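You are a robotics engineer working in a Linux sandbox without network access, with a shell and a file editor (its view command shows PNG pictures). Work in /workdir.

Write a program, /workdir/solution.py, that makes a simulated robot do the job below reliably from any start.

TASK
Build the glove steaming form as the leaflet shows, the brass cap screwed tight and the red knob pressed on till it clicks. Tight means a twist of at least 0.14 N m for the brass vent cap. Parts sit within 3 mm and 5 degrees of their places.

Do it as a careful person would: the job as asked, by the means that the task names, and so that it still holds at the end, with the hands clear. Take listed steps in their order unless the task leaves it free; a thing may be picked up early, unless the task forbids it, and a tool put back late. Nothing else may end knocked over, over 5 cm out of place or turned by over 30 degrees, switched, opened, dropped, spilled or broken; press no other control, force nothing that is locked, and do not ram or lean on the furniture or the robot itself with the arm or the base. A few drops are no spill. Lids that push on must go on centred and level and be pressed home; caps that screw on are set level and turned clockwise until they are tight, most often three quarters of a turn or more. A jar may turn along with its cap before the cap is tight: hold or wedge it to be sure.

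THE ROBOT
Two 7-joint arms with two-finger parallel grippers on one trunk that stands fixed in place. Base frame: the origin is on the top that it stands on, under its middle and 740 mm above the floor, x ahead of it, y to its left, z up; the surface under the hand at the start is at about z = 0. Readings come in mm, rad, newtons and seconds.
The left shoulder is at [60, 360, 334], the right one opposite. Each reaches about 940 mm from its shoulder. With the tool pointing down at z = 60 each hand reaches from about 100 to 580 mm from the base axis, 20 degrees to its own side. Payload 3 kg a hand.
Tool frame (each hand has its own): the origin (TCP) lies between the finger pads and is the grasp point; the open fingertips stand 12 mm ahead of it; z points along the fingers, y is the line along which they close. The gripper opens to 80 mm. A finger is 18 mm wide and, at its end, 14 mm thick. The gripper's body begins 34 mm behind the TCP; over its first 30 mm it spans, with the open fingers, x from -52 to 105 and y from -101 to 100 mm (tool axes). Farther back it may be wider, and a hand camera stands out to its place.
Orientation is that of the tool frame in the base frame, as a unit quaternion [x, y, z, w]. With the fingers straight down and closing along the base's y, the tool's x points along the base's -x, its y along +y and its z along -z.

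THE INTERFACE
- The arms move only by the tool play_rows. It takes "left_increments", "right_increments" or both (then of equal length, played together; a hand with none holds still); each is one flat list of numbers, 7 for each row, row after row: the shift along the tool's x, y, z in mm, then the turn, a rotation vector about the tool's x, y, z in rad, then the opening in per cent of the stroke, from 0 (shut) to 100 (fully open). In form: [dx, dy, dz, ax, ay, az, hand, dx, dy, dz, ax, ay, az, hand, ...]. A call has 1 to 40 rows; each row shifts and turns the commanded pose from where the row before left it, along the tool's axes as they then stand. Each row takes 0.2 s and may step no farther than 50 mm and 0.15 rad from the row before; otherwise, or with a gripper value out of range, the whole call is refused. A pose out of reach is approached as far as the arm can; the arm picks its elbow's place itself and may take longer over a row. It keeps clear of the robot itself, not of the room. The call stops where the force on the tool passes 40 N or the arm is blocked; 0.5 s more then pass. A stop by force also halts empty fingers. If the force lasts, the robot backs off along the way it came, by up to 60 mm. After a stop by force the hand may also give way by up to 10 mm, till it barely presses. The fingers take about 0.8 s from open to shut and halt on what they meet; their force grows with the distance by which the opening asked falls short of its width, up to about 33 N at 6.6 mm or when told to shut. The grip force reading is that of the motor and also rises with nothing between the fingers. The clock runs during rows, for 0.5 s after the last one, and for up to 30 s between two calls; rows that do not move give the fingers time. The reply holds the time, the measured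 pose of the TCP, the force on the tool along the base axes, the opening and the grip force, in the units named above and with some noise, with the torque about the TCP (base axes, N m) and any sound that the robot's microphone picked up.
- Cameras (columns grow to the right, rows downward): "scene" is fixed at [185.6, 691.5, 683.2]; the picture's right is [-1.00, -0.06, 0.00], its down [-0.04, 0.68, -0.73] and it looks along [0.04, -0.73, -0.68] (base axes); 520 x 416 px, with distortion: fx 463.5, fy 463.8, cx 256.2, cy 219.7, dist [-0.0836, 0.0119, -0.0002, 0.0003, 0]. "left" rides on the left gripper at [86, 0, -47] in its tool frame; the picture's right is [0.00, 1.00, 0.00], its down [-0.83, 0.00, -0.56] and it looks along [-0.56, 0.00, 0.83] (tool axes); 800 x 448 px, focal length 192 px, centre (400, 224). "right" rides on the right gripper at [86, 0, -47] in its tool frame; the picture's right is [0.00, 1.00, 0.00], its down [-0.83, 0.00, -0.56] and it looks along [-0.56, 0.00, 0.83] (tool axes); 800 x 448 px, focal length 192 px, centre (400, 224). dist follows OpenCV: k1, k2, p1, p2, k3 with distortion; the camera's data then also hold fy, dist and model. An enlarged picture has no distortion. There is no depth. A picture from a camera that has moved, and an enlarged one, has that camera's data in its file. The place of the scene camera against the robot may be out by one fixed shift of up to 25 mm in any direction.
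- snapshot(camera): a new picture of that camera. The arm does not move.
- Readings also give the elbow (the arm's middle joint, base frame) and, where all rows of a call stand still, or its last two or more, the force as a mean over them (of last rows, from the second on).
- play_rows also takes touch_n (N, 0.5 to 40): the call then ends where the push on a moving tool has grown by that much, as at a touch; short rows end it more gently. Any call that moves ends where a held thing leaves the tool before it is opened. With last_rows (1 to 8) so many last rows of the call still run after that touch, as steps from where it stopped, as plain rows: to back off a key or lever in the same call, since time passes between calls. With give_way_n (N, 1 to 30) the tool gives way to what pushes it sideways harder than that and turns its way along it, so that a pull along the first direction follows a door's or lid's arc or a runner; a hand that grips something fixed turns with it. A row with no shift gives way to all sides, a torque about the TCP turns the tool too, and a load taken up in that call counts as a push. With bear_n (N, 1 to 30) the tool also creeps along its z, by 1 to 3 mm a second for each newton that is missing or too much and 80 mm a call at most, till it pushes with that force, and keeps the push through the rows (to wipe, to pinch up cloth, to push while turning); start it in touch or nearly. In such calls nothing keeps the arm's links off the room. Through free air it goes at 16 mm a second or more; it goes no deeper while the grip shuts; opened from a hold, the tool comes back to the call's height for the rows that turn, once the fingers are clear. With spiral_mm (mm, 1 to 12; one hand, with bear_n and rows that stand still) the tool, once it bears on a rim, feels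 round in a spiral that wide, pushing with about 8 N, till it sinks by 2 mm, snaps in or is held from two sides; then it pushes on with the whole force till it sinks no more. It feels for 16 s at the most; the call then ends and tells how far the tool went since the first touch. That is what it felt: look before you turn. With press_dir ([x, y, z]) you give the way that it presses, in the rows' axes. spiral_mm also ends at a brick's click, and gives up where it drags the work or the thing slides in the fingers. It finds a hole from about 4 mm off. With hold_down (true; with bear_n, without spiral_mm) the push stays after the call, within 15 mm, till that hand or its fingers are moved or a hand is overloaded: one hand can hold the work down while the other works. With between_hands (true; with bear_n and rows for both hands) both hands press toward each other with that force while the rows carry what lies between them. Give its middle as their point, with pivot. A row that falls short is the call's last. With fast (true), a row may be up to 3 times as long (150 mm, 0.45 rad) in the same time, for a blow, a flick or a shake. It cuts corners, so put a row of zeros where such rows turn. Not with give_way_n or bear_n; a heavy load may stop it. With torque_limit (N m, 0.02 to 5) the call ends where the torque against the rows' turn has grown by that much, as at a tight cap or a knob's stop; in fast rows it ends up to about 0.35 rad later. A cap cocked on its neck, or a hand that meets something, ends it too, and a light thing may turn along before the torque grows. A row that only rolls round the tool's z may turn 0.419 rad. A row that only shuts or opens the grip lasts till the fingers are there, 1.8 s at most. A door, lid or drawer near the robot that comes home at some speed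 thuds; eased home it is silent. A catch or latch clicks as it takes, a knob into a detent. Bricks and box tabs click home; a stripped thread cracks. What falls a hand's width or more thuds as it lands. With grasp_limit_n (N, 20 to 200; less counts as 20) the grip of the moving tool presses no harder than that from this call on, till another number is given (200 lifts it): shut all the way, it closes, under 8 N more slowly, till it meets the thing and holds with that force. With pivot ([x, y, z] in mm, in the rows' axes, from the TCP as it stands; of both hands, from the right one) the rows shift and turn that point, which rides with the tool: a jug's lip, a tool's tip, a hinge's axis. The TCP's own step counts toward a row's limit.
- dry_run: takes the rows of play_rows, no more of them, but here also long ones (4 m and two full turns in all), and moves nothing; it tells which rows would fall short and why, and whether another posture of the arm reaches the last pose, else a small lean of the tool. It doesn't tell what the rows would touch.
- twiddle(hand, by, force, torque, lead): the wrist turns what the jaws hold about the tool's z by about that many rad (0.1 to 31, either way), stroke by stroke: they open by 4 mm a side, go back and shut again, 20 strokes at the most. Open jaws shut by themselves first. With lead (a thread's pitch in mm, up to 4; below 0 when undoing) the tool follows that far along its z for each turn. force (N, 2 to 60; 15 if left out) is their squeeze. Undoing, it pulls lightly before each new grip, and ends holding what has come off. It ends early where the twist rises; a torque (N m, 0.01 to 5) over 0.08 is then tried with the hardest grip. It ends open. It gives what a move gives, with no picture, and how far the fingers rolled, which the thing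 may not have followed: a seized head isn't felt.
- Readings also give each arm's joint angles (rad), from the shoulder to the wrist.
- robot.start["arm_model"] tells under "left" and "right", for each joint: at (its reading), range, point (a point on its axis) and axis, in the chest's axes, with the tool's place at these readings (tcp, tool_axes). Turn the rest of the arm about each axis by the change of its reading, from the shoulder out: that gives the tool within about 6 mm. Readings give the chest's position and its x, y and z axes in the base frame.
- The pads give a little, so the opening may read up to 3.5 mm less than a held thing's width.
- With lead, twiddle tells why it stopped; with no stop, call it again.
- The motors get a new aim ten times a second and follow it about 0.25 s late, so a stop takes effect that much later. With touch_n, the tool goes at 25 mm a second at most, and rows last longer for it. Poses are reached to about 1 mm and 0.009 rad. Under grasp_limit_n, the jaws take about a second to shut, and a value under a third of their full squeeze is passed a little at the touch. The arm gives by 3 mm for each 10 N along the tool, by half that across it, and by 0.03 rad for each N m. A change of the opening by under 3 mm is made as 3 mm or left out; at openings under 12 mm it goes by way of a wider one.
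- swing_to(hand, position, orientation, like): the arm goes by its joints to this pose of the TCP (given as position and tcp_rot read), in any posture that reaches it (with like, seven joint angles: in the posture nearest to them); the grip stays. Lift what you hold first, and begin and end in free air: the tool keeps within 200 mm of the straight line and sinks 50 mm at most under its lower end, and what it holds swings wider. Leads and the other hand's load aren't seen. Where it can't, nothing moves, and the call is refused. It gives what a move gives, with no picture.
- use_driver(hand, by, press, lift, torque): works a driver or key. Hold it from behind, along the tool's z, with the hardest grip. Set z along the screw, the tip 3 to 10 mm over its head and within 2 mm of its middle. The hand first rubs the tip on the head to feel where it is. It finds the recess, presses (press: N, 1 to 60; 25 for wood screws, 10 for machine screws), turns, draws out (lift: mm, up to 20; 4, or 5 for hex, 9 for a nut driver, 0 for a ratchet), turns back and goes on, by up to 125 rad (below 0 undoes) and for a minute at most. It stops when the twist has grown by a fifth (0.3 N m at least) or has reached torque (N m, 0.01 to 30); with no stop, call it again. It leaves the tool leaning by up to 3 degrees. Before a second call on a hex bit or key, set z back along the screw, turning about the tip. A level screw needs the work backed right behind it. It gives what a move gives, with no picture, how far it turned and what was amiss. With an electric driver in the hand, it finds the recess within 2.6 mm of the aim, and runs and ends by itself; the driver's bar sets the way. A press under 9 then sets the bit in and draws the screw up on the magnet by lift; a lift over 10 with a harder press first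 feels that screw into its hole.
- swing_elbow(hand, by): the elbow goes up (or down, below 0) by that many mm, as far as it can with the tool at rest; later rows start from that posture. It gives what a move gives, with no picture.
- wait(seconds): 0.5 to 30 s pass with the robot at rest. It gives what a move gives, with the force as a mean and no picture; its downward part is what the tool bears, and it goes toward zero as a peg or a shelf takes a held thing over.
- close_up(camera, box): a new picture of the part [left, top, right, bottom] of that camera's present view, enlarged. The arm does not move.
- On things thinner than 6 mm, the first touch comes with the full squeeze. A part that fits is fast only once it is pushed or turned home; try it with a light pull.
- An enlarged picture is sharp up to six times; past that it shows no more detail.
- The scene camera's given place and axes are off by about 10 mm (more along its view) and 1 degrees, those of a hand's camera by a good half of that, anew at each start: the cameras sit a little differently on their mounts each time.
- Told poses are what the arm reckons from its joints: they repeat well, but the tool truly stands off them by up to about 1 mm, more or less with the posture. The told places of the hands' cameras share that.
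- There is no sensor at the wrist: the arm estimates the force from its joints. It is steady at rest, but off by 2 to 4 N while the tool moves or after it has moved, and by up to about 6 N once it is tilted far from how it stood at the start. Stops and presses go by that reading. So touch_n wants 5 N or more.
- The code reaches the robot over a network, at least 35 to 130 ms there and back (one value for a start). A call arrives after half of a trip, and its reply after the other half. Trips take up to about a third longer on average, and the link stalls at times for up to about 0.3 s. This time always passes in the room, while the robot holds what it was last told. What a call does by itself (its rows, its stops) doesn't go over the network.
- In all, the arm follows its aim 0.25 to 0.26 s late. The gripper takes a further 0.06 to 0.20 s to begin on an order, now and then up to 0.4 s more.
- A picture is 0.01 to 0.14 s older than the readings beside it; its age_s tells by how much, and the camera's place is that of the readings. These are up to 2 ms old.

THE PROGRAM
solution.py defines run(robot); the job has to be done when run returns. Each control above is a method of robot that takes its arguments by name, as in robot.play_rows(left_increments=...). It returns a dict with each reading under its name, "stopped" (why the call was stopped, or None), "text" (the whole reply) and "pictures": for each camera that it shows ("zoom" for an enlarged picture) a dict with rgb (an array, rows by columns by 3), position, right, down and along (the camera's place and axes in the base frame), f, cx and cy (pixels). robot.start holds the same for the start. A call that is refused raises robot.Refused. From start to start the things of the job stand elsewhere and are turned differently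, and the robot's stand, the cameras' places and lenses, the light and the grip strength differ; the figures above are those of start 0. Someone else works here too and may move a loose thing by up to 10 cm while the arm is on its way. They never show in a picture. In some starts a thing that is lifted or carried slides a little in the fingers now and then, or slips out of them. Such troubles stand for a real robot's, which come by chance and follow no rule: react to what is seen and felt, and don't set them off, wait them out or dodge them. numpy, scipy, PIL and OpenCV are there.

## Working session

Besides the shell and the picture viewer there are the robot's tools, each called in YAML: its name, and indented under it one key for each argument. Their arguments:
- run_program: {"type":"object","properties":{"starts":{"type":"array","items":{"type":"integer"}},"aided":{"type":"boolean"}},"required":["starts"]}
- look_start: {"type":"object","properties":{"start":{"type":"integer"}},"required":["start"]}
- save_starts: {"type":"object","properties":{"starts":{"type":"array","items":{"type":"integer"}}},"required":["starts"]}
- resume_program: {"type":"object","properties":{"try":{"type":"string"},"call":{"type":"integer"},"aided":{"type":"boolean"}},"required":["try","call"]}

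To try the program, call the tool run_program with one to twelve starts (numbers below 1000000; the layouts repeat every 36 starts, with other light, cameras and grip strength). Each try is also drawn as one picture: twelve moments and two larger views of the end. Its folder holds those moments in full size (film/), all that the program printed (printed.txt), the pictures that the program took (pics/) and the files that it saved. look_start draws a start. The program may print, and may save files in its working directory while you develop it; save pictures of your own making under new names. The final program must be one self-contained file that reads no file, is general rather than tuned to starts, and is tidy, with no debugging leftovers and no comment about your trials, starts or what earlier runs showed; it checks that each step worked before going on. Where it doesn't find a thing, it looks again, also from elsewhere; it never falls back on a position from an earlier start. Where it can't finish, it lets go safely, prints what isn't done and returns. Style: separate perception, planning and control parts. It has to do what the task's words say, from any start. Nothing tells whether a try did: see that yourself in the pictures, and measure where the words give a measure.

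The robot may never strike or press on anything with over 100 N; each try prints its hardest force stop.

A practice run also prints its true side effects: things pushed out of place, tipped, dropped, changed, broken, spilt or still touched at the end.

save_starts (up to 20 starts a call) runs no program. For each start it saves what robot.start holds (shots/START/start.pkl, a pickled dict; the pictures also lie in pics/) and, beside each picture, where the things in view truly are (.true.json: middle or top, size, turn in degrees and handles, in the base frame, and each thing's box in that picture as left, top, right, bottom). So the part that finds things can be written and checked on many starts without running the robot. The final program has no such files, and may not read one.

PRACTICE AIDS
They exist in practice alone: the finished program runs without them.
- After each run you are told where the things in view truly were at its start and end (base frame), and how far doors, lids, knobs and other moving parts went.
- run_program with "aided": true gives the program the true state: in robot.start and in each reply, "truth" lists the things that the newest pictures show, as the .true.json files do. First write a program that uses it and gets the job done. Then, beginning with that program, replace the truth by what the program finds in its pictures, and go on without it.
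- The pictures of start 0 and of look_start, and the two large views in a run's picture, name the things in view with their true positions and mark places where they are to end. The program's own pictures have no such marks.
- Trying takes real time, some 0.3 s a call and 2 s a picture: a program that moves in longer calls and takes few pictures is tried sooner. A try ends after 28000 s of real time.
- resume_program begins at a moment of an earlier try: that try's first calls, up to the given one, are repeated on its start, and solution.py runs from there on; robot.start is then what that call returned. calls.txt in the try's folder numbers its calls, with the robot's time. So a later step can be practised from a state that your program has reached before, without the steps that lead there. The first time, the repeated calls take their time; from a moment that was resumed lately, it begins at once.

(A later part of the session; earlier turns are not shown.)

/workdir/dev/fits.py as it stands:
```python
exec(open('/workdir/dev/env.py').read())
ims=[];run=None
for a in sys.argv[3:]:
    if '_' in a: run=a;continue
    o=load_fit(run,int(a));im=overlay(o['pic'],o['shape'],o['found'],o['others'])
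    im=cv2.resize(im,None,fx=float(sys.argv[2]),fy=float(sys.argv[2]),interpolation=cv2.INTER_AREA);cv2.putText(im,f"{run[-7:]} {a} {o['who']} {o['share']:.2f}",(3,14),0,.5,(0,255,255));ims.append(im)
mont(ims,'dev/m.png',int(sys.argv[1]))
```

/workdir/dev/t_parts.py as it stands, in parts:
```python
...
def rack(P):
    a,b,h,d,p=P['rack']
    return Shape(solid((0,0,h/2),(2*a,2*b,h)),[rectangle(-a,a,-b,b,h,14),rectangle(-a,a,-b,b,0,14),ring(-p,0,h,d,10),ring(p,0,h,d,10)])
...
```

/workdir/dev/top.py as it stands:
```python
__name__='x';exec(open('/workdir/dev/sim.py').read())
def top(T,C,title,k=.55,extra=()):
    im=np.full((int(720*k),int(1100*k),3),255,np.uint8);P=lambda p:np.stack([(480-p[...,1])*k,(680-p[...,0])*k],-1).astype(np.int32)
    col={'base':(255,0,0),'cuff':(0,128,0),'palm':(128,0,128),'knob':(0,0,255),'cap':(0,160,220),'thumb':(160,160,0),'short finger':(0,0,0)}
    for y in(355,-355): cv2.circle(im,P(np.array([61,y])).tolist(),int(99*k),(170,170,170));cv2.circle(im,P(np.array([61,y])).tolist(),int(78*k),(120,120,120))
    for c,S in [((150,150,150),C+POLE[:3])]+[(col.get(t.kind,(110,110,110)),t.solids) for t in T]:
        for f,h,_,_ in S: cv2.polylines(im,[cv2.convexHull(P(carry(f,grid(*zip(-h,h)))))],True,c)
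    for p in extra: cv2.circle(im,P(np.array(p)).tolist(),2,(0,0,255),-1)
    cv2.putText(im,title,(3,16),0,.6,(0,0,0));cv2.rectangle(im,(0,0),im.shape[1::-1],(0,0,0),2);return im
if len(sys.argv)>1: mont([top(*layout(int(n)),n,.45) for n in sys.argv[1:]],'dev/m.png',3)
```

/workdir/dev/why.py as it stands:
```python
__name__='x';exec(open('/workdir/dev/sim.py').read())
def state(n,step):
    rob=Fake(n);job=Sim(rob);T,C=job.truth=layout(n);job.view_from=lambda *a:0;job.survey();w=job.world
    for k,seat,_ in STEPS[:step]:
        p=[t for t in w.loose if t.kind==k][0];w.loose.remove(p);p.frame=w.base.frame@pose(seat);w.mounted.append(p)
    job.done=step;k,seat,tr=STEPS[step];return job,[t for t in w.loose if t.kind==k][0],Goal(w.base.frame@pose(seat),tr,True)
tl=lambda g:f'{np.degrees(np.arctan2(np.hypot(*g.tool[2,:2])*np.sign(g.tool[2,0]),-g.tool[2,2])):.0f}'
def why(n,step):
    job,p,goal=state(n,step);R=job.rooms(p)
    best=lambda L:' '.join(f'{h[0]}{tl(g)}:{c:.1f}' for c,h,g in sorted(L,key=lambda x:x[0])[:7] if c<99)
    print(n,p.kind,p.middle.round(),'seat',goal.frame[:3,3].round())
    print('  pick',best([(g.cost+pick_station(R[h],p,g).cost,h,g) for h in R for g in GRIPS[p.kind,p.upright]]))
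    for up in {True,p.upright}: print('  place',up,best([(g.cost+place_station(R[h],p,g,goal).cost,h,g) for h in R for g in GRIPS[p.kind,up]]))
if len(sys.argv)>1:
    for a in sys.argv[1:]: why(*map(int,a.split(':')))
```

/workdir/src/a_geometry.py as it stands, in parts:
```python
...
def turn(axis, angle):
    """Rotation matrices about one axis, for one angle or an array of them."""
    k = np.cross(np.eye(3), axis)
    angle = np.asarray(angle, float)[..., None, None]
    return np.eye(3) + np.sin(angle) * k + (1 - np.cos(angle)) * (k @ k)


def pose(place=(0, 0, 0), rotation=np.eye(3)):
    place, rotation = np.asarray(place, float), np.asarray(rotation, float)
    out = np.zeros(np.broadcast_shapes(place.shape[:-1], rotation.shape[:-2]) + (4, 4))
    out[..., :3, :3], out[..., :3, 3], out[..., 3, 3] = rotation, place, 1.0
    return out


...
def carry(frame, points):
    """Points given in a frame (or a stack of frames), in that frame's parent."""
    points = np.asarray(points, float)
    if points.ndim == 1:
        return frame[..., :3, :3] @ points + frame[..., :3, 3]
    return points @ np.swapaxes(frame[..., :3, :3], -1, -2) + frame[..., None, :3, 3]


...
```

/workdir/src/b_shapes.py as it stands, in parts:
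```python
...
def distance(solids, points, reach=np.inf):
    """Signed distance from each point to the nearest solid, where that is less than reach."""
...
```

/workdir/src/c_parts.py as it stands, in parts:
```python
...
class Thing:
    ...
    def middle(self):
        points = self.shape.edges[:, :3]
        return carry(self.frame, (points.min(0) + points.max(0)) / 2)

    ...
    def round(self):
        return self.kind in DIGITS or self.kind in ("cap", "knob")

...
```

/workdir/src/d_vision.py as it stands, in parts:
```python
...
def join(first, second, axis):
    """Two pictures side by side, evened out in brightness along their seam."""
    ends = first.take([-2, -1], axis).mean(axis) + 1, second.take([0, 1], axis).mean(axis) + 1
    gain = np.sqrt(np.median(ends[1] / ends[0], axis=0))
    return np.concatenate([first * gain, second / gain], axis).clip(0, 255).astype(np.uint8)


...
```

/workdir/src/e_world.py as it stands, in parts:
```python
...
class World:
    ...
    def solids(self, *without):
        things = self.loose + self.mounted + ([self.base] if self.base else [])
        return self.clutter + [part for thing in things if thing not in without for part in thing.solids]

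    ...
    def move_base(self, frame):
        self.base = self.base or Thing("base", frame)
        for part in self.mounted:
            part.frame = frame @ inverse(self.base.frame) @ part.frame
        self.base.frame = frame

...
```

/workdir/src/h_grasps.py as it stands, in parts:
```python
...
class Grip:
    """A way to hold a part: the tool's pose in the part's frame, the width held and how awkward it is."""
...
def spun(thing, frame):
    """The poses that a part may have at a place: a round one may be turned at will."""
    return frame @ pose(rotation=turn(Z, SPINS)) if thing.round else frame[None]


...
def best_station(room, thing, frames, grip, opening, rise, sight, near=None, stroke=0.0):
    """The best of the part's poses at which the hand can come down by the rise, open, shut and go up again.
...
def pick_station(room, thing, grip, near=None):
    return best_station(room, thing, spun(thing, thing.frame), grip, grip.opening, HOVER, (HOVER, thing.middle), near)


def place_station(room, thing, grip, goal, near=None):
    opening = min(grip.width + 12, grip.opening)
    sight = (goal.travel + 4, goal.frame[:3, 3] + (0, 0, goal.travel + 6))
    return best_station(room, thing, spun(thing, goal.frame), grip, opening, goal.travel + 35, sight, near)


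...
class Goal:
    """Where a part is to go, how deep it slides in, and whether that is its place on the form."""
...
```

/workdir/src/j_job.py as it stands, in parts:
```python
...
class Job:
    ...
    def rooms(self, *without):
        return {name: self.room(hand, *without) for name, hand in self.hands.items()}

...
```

```bash
cd /workdir; export OMP_NUM_THREADS=1 OPENBLAS_NUM_THREADS=1; cat > /tmp/x.py <<'EOF'
import sys;A=sys.argv[1];sys.argv=sys.argv[:1];exec(open('/workdir/dev/why.py').read())
def G(point,width,tilt,spin=0,play=18):
    return Grip(pose(point,turn(Z,np.radians(spin))@turn(Y,np.radians(tilt))@DOWN)@pose((0,0,-3)),width,0,play)
def show(t,L): print(t,' '.join(f'{n}:{c:.1f}' for c,n in sorted(L)[:10] if c<99))
if A=='a':
  job,p,goal=state(17,3);R=job.rooms(p)
  show('17 palm',[(place_station(R[h],p,G((x,0,z),24,t,s),goal).cost,f'{h[0]}{x},{z},t{t},s{s}') for h in R for x,z in((-56,32),(-50,32),(-34,74),(34,74),(-34,50),(34,50)) for t in(30,45,60,75,90,-45,-60,-75) for s in(0,180)])
  for n in(15,0,13):
   job,p,goal=state(n,0)
   for gone in([],[t for t in job.world.loose if 'finger' in t.kind and t.frame[2,3]>1][:3]):
    R=job.rooms(p,*gone);L=[]
    for h in R:
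      for t in(0,15,25,30,37,45,50,-15,-22,-30):
        for y in(-22,22):
          for z in(13,16,19):
            g=G((0,y,z),28,t,play=60);g.width=76
            L.append((pick_station(R[h],p,g).cost,f'{h[0]}t{t},y{y},z{z}'))
    show(f'{n} cap {len(gone)}',L)
else:
  job,p,goal=state(35,4);rack=[t for t in job.world.loose if t.kind=='rack'][0]
  print('gap',[distance(rack.solids,carry(p.frame,[[0,0,z]]))[0].round(1) for z in(0,16,30,46,59)])
  for n in(35,30,14,10,26):
   job,p,goal=state(n,4)
   for gone in([],[t for t in job.world.loose if 'finger' in t.kind and t.frame[2,3]>1]):
    R=job.rooms(p,*gone);L=[]
    for h in R:
      for t in(60,75,90,110,125,-60,-75,-90,-110,-125):
        for d in(17,28,44):
          for sk,y in((0,0),(0,-20),(0,20),(25,0),(-25,0),(45,0),(-45,0)):
            c=9*(abs(np.sin(np.radians(t)))+abs(np.cos(np.radians(t))));g=G((np.sign(t)*(c+2-11),0,70-d),22,t);s=np.radians(abs(sk))
            g.opening=g.width=22/np.cos(s)+18*np.tan(s)+5+2*abs(y)
            g.tool=pose((0,y,70-d),turn(X,np.radians(sk)))@pose((0,0,d-70))@g.tool
            L.append((pick_station(R[h],p,g).cost,f'{h[0]}t{t},d{d},s{sk},y{y}'))
    show(f'{n} thumb {len(gone)}',L)
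    if min(L)[0]<6: break
EOF
(python /tmp/x.py a >/tmp/a 2>&1 & python /tmp/x.py b; wait; cat /tmp/a)
```

```text
gap [np.float64(12.4), np.float64(17.9), np.float64(22.7), np.float64(28.1), np.float64(32.6)]
35 thumb 0 lt-75,d17,s-45,y0:0.5 rt-75,d17,s-45,y0:0.8 lt-75,d17,s-25,y0:0.9 lt-90,d17,s-45,y0:1.0 lt-75,d28,s-45,y0:1.0 rt-75,d17,s-25,y0:1.4 rt-75,d28,s-45,y0:1.4 lt90,d17,s45,y0:1.4 rt-90,d17,s-45,y0:1.8 rt-60,d28,s-45,y0:2.1
30 thumb 0 lt60,d17,s45,y0:0.4 lt60,d28,s45,y0:0.4 lt60,d44,s45,y0:0.7 lt60,d28,s25,y0:1.0 lt60,d44,s25,y0:1.0 lt-60,d17,s0,y20:1.2 lt75,d17,s25,y0:2.3 lt75,d17,s45,y0:2.5 lt-60,d28,s0,y20:3.4 rt75,d17,s25,y0:6.1
14 thumb 0 rt-110,d28,s45,y0:8.8
14 thumb 3 rt-110,d28,s45,y0:8.8
10 thumb 0 lt125,d44,s0,y0:1.1 lt125,d28,s0,y-20:1.3 lt110,d44,s0,y-20:1.4 lt-110,d44,s0,y20:1.8 lt125,d44,s0,y-20:1.8 lt125,d17,s-45,y0:2.5 lt125,d28,s-45,y0:2.6 lt-110,d44,s25,y0:2.6 lt125,d17,s0,y-20:2.7 lt110,d28,s0,y-20:2.9
26 thumb 0 lt-110,d44,s-45,y0:1.6 lt-110,d28,s-45,y0:4.3 rt-110,d44,s-45,y0:8.8 rt-110,d28,s-45,y0:9.9
17 palm 
15 cap 0 
15 cap 3 
0 cap 0 rt50,y-22,z16:3.2 rt50,y-22,z19:3.2 rt50,y-22,z13:4.0
0 cap 3 rt50,y-22,z16:3.2 rt50,y-22,z19:3.2 rt50,y-22,z13:4.0
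13 cap 0 
13 cap 3 lt50,y-22,z19:1.5 lt-30,y22,z19:1.6 lt50,y-22,z16:1.9 lt-30,y22,z16:2.1 rt50,y-22,z19:3.1 lt-30,y22,z13:3.2 rt50,y-22,z16:3.5 lt50,y-22,z13:3.9 rt50,y-22,z13:5.5
```

```bash
cd /workdir; export OMP_NUM_THREADS=1 OPENBLAS_NUM_THREADS=1; cat > /tmp/x.py <<'EOF'
import sys;A=sys.argv[1];sys.argv=sys.argv[:1];exec(open('/workdir/dev/why.py').read())
def G(point,width,tilt,spin=0,play=18):
    return Grip(pose(point,turn(Z,np.radians(spin))@turn(Y,np.radians(tilt))@DOWN)@pose((0,0,-3)),width,0,play)
def show(t,L): print(t,' '.join(f'{n}:{c:.1f}' for c,n in sorted(L)[:8] if c<99),flush=True)
job,p,goal=state(15,0);rack=[t for t in job.world.loose if t.kind=='rack'][0];F=[t for t in job.world.loose if 'finger' in t.kind and t.frame[2,3]>1]
if A=='a':
  for name,gone in(('none',[]),('fingers',F)):
    R=job.rooms(p,*gone);L=[]
    for h in R:
      for t in(0,15,30,40,47,55,-15,-25,-35):
        for r in(0,12,25):
          for side in(-1,1):
           for o in(0,78):
            Rm=turn(Y,np.radians(t))@DOWN@turn(X,np.radians(r*side));tips=np.array([(x,side*(o/2+y),12) for x in(-8,8) for y in(1,13)])@Rm.T
            low=tips[tips[:,2]<tips[:,2].min()+1].mean(0)
            g=Grip(pose(np.array([0,0,16])-low,Rm),o,0,0)
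            L.append((best_station(R[h],p,spun(p,p.frame),g,o,40,(40,p.middle)).cost,f'{h[0]}t{t},r{r},s{side},o{o}'))
    show('top '+name,L)
else:
  for name,gone in(('no rack',F+[rack]),('rack only gone',[rack])):
    R=job.rooms(p,*gone);L=[(pick_station(R[h],p,g).cost,f'{h[0]}{tl(g)}') for h in R for g in GRIPS['cap',True]]
    for h in R:
      for t in(37,45,50,55,60,-22,-30,-37):
        for y in(-22,22):
          for z in(13,16,19):
            g=G((0,y,z),28,t,play=60);g.width=76
            L.append((pick_station(R[h],p,g).cost,f'{h[0]}t{t},y{y},z{z}'))
    show(name,L)
EOF
(python /tmp/x.py a >/tmp/a 2>&1 & python /tmp/x.py b; wait; cat /tmp/a)
```

```text
no rack lt55,y-22,z19:1.8 l55:2.0 rt55,y22,z19:2.7 rt55,y-22,z19:2.7 lt55,y-22,z16:2.7 lt50,y-22,z19:2.9 r55:3.1 lt50,y-22,z16:3.2
rack only gone 
top none 
top fingers rt55,r12,s1,o78:2.1 rt55,r0,s1,o78:2.5 lt47,r12,s1,o78:2.5 rt47,r12,s1,o78:3.1 lt-35,r25,s-1,o78:3.2 rt55,r0,s-1,o0:3.3 rt47,r12,s-1,o78:3.4 rt55,r25,s-1,o78:3.6
```

```bash
cd /workdir; grep -a -B8 -A3 '#47' runs/026_start21/log.txt | cut -c1-110; grep -a -m1 -B6 'Trying' runs/026_start17/log.txt | cut -c1-110; n=$(grep -a -m1 -B1 'Trying' runs/026_start17/log.txt | grep -o '#[0-9]*' | tr -d '#'); python dev/fits.py 2 0.8 026_start21 45 46 47 026_start17 $n
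```

```text
tw0.00 t=552..578 cpu 0.2 pick True w=20.7
    #42 held 0.2 -0.2 -0.3 0.0 0.3 -0.0 s0.85 n40
    #43 held -0.1 0.0 0.2 -0.0 -0.1 0.2 s0.90 n43
    #44 form 1.8 0.3 0.0 -0.0 0.0 0.2 s0.77 n55
    #45 held 0.0 0.0 -0.0 -0.0 0.1 -0.1 s0.83 n39
    t=592 l [382. 170. 159.] F=[1.6, -1.7, -0.1] w=20.7 heard='' stopped in row 2 (left hand): the force on th
t=585..592 cpu 0.1 lower proud 20.1
    #46 form -0.2 -0.1 0.1 -0.0 -0.0 -0.3 s0.70 n137
    #47 seated 0.0 0.0 1.2 0.0 -0.4 -0.0 s0.36 n25
Trying again: the thumb does not sit on the form.
  SURVEY missing ['thumb'] []
t=616..634 cpu 6.5 survey 
t=426..426 cpu 2.6 plan == cuff left tilt 60 cost 5.3 final True
    #23  -0.2 0.2 -0.1 -0.0 0.0 0.1 s0.98 n80
t=426..444 cpu 0.1 pick True w=63.6
    #24 held 0.3 -0.1 -0.1 0.0 0.1 0.0 s1.00 n71
    #25 held 0.1 -0.0 -0.0 -0.1 -0.0 0.0 s1.00 n72
    #26 form -0.0 0.0 -0.0 0.0 0.0 0.0 s0.00 n0
Trying again: the base is not where it was.
```

View /workdir/dev/m.png

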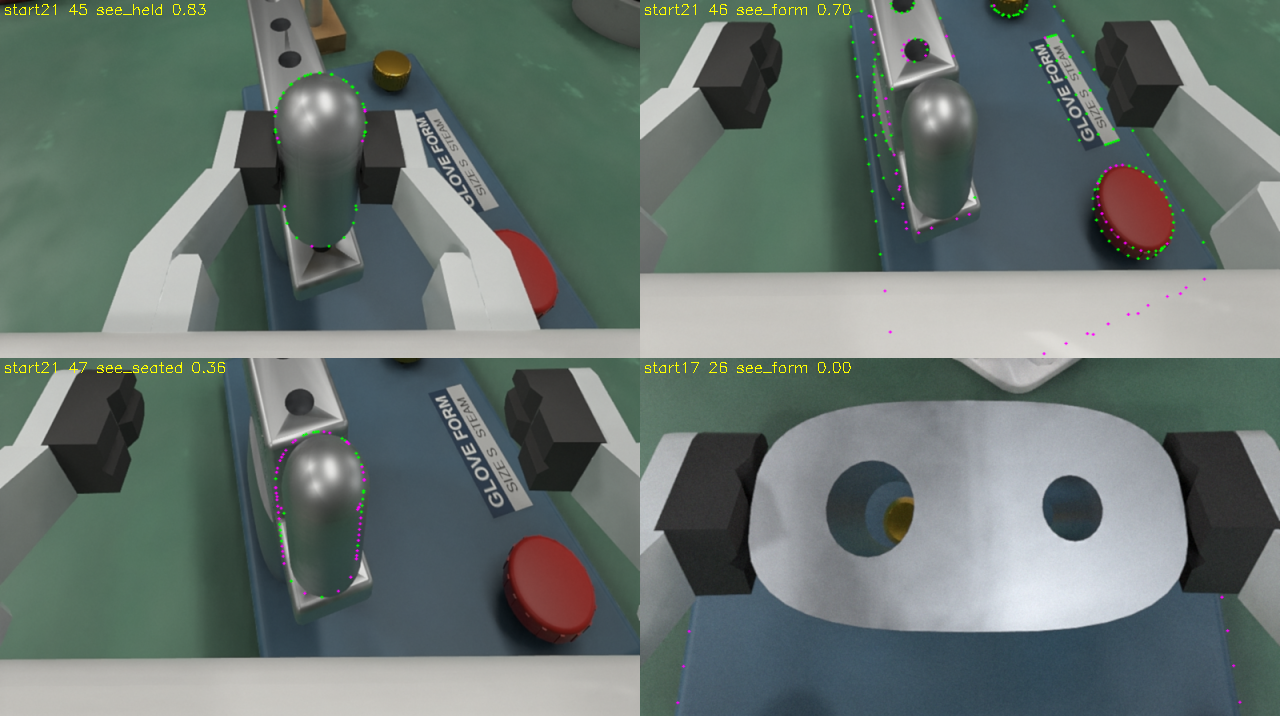

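```bash
cd /workdir; export OMP_NUM_THREADS=1 OPENBLAS_NUM_THREADS=1
cat > /tmp/x.py <<'EOF'
import sys;A=sys.argv[1];sys.argv=sys.argv[:1];exec(open('/workdir/dev/why.py').read())
def G(point,width,tilt,spin=0,play=18):
    return Grip(pose(point,turn(Z,np.radians(spin))@turn(Y,np.radians(tilt))@DOWN)@pose((0,0,-3)),width,0,play)
def show(t,L): print(t,' '.join(f'{n}:{c:.1f}' for c,n in sorted(L)[:3] if c<99),flush=True)
def ends(t,S):
    for a in range(0,360,45):
        for r in(-24,0,24):
            F=pose(42*turn(Z,np.radians(a))@X)@t.frame@pose(rotation=turn(Z,np.radians(r)))
            P=carry(F,t.shape.edges[:,:3]);g=distance(S,P,50).min()
            if g>6: yield a,r,F,g
if A=='a':
  job,p,goal=state(15,0);rack=[t for t in job.world.loose if t.kind=='rack'][0];w=job.world
  w.loose=[t for t in w.loose if not('finger' in t.kind and t.frame[2,3]>1)]
  for a,r,F,gp in list(ends(rack,w.solids(rack)+POLE+ARM_FEET)):
    rack.frame=F
    if distance(rack.solids,p.middle[None])[0]<70: continue
    R=job.rooms(p);L=[(pick_station(R[h],p,g).cost,f'{h[0]}{tl(g)}') for h in R for g in GRIPS['cap',True][:38]]
    for h in R:
      for t in(45,50,55,-30):
        for y in(-22,22):
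            g=G((0,y,18),28,t,play=60);g.width=76
            L.append((pick_station(R[h],p,g).cost,f'{h[0]}t{t},y{y}'))
    show(f'rack {a} {r} gap{gp:.0f} d{distance(rack.solids,p.middle[None])[0]:.0f}',L)
else:
  job,p,goal=state(17,3);w=job.world;b=w.base
  R=job.rooms(b,*w.mounted)
  show('grip posts',[(best_station(R[h],b,b.frame[None],G((-.5,50,z),39,t,s),55,40,(40,b.middle)).cost,f'{h[0]}z{z},t{t},s{s}') for h in R for z in(84,88) for t in(0,15,30,45,60,-15,-30,-45) for s in(90,270)])
  for a,r,F,gp in list(ends(b,w.solids(b,*w.mounted)+POLE+ARM_FEET)):
    w.move_base(F);R=job.rooms(p);goal=Goal(F@pose(STEPS[3][1]),STEPS[3][2],True)
    show(f'base {a} {r} gap{gp:.0f}',[(g.cost+place_station(R[h],p,g,goal).cost,f'{h[0]}{tl(g)}') for h in R for g in GRIPS['palm',True]])
EOF
(python /tmp/x.py a >/tmp/a 2>&1 & python /tmp/x.py b; wait; cat /tmp/a)
```

```text
grip posts lz88,t-30,s90:0.3 lz84,t-30,s90:0.3 lz88,t-45,s90:0.5
base 0 -24 gap29 
base 0 0 gap25 l60:4.8 l-60:4.9 r60:7.3
base 45 -24 gap39 l30:2.6 l-30:4.2 l15:4.9
base 45 0 gap43 l60:5.3 l-60:6.2 r60:7.8
base 45 24 gap22 l30:2.4 l45:2.8 l-45:3.0
base 90 -24 gap41 l30:1.9 l30:2.7 l30:3.6
base 90 0 gap24 
base 90 24 gap28 l45:2.8 l-45:3.0 l60:3.1
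base 135 -24 gap12 l30:4.0 l30:4.5 l-30:6.2
base 135 0 gap13 
base 135 24 gap22 l60:3.1 l-60:3.3 r60:5.4
base 315 -24 gap10 
rack 0 -24 gap50 d134 lt55,y-22:2.3 lt50,y-22:2.9 rt55,y-22:3.1
rack 0 0 gap50 d103 lt55,y-22:2.3 lt50,y-22:2.9 rt55,y-22:3.1
rack 45 -24 gap27 d124 lt55,y-22:2.3 lt50,y-22:2.9 rt55,y-22:3.1
rack 45 0 gap27 d107 lt55,y-22:2.3 lt50,y-22:2.9 rt55,y-22:3.1
rack 90 -24 gap7 d95 rt50,y22:3.7 lt50,y-22:3.7 rt55,y22:4.3
rack 90 0 gap7 d86 rt55,y-22:3.1 lt50,y-22:4.2 rt55,y22:4.5
rack 270 -24 gap50 d90 rt50,y22:3.8 lt50,y-22:4.2 rt50,y-22:5.0
rack 315 -24 gap50 d120 lt55,y-22:2.3 lt50,y-22:2.9 rt55,y-22:3.1
rack 315 0 gap50 d79 rt50,y22:3.7 rt55,y22:4.3 lt50,y-22:5.1
```

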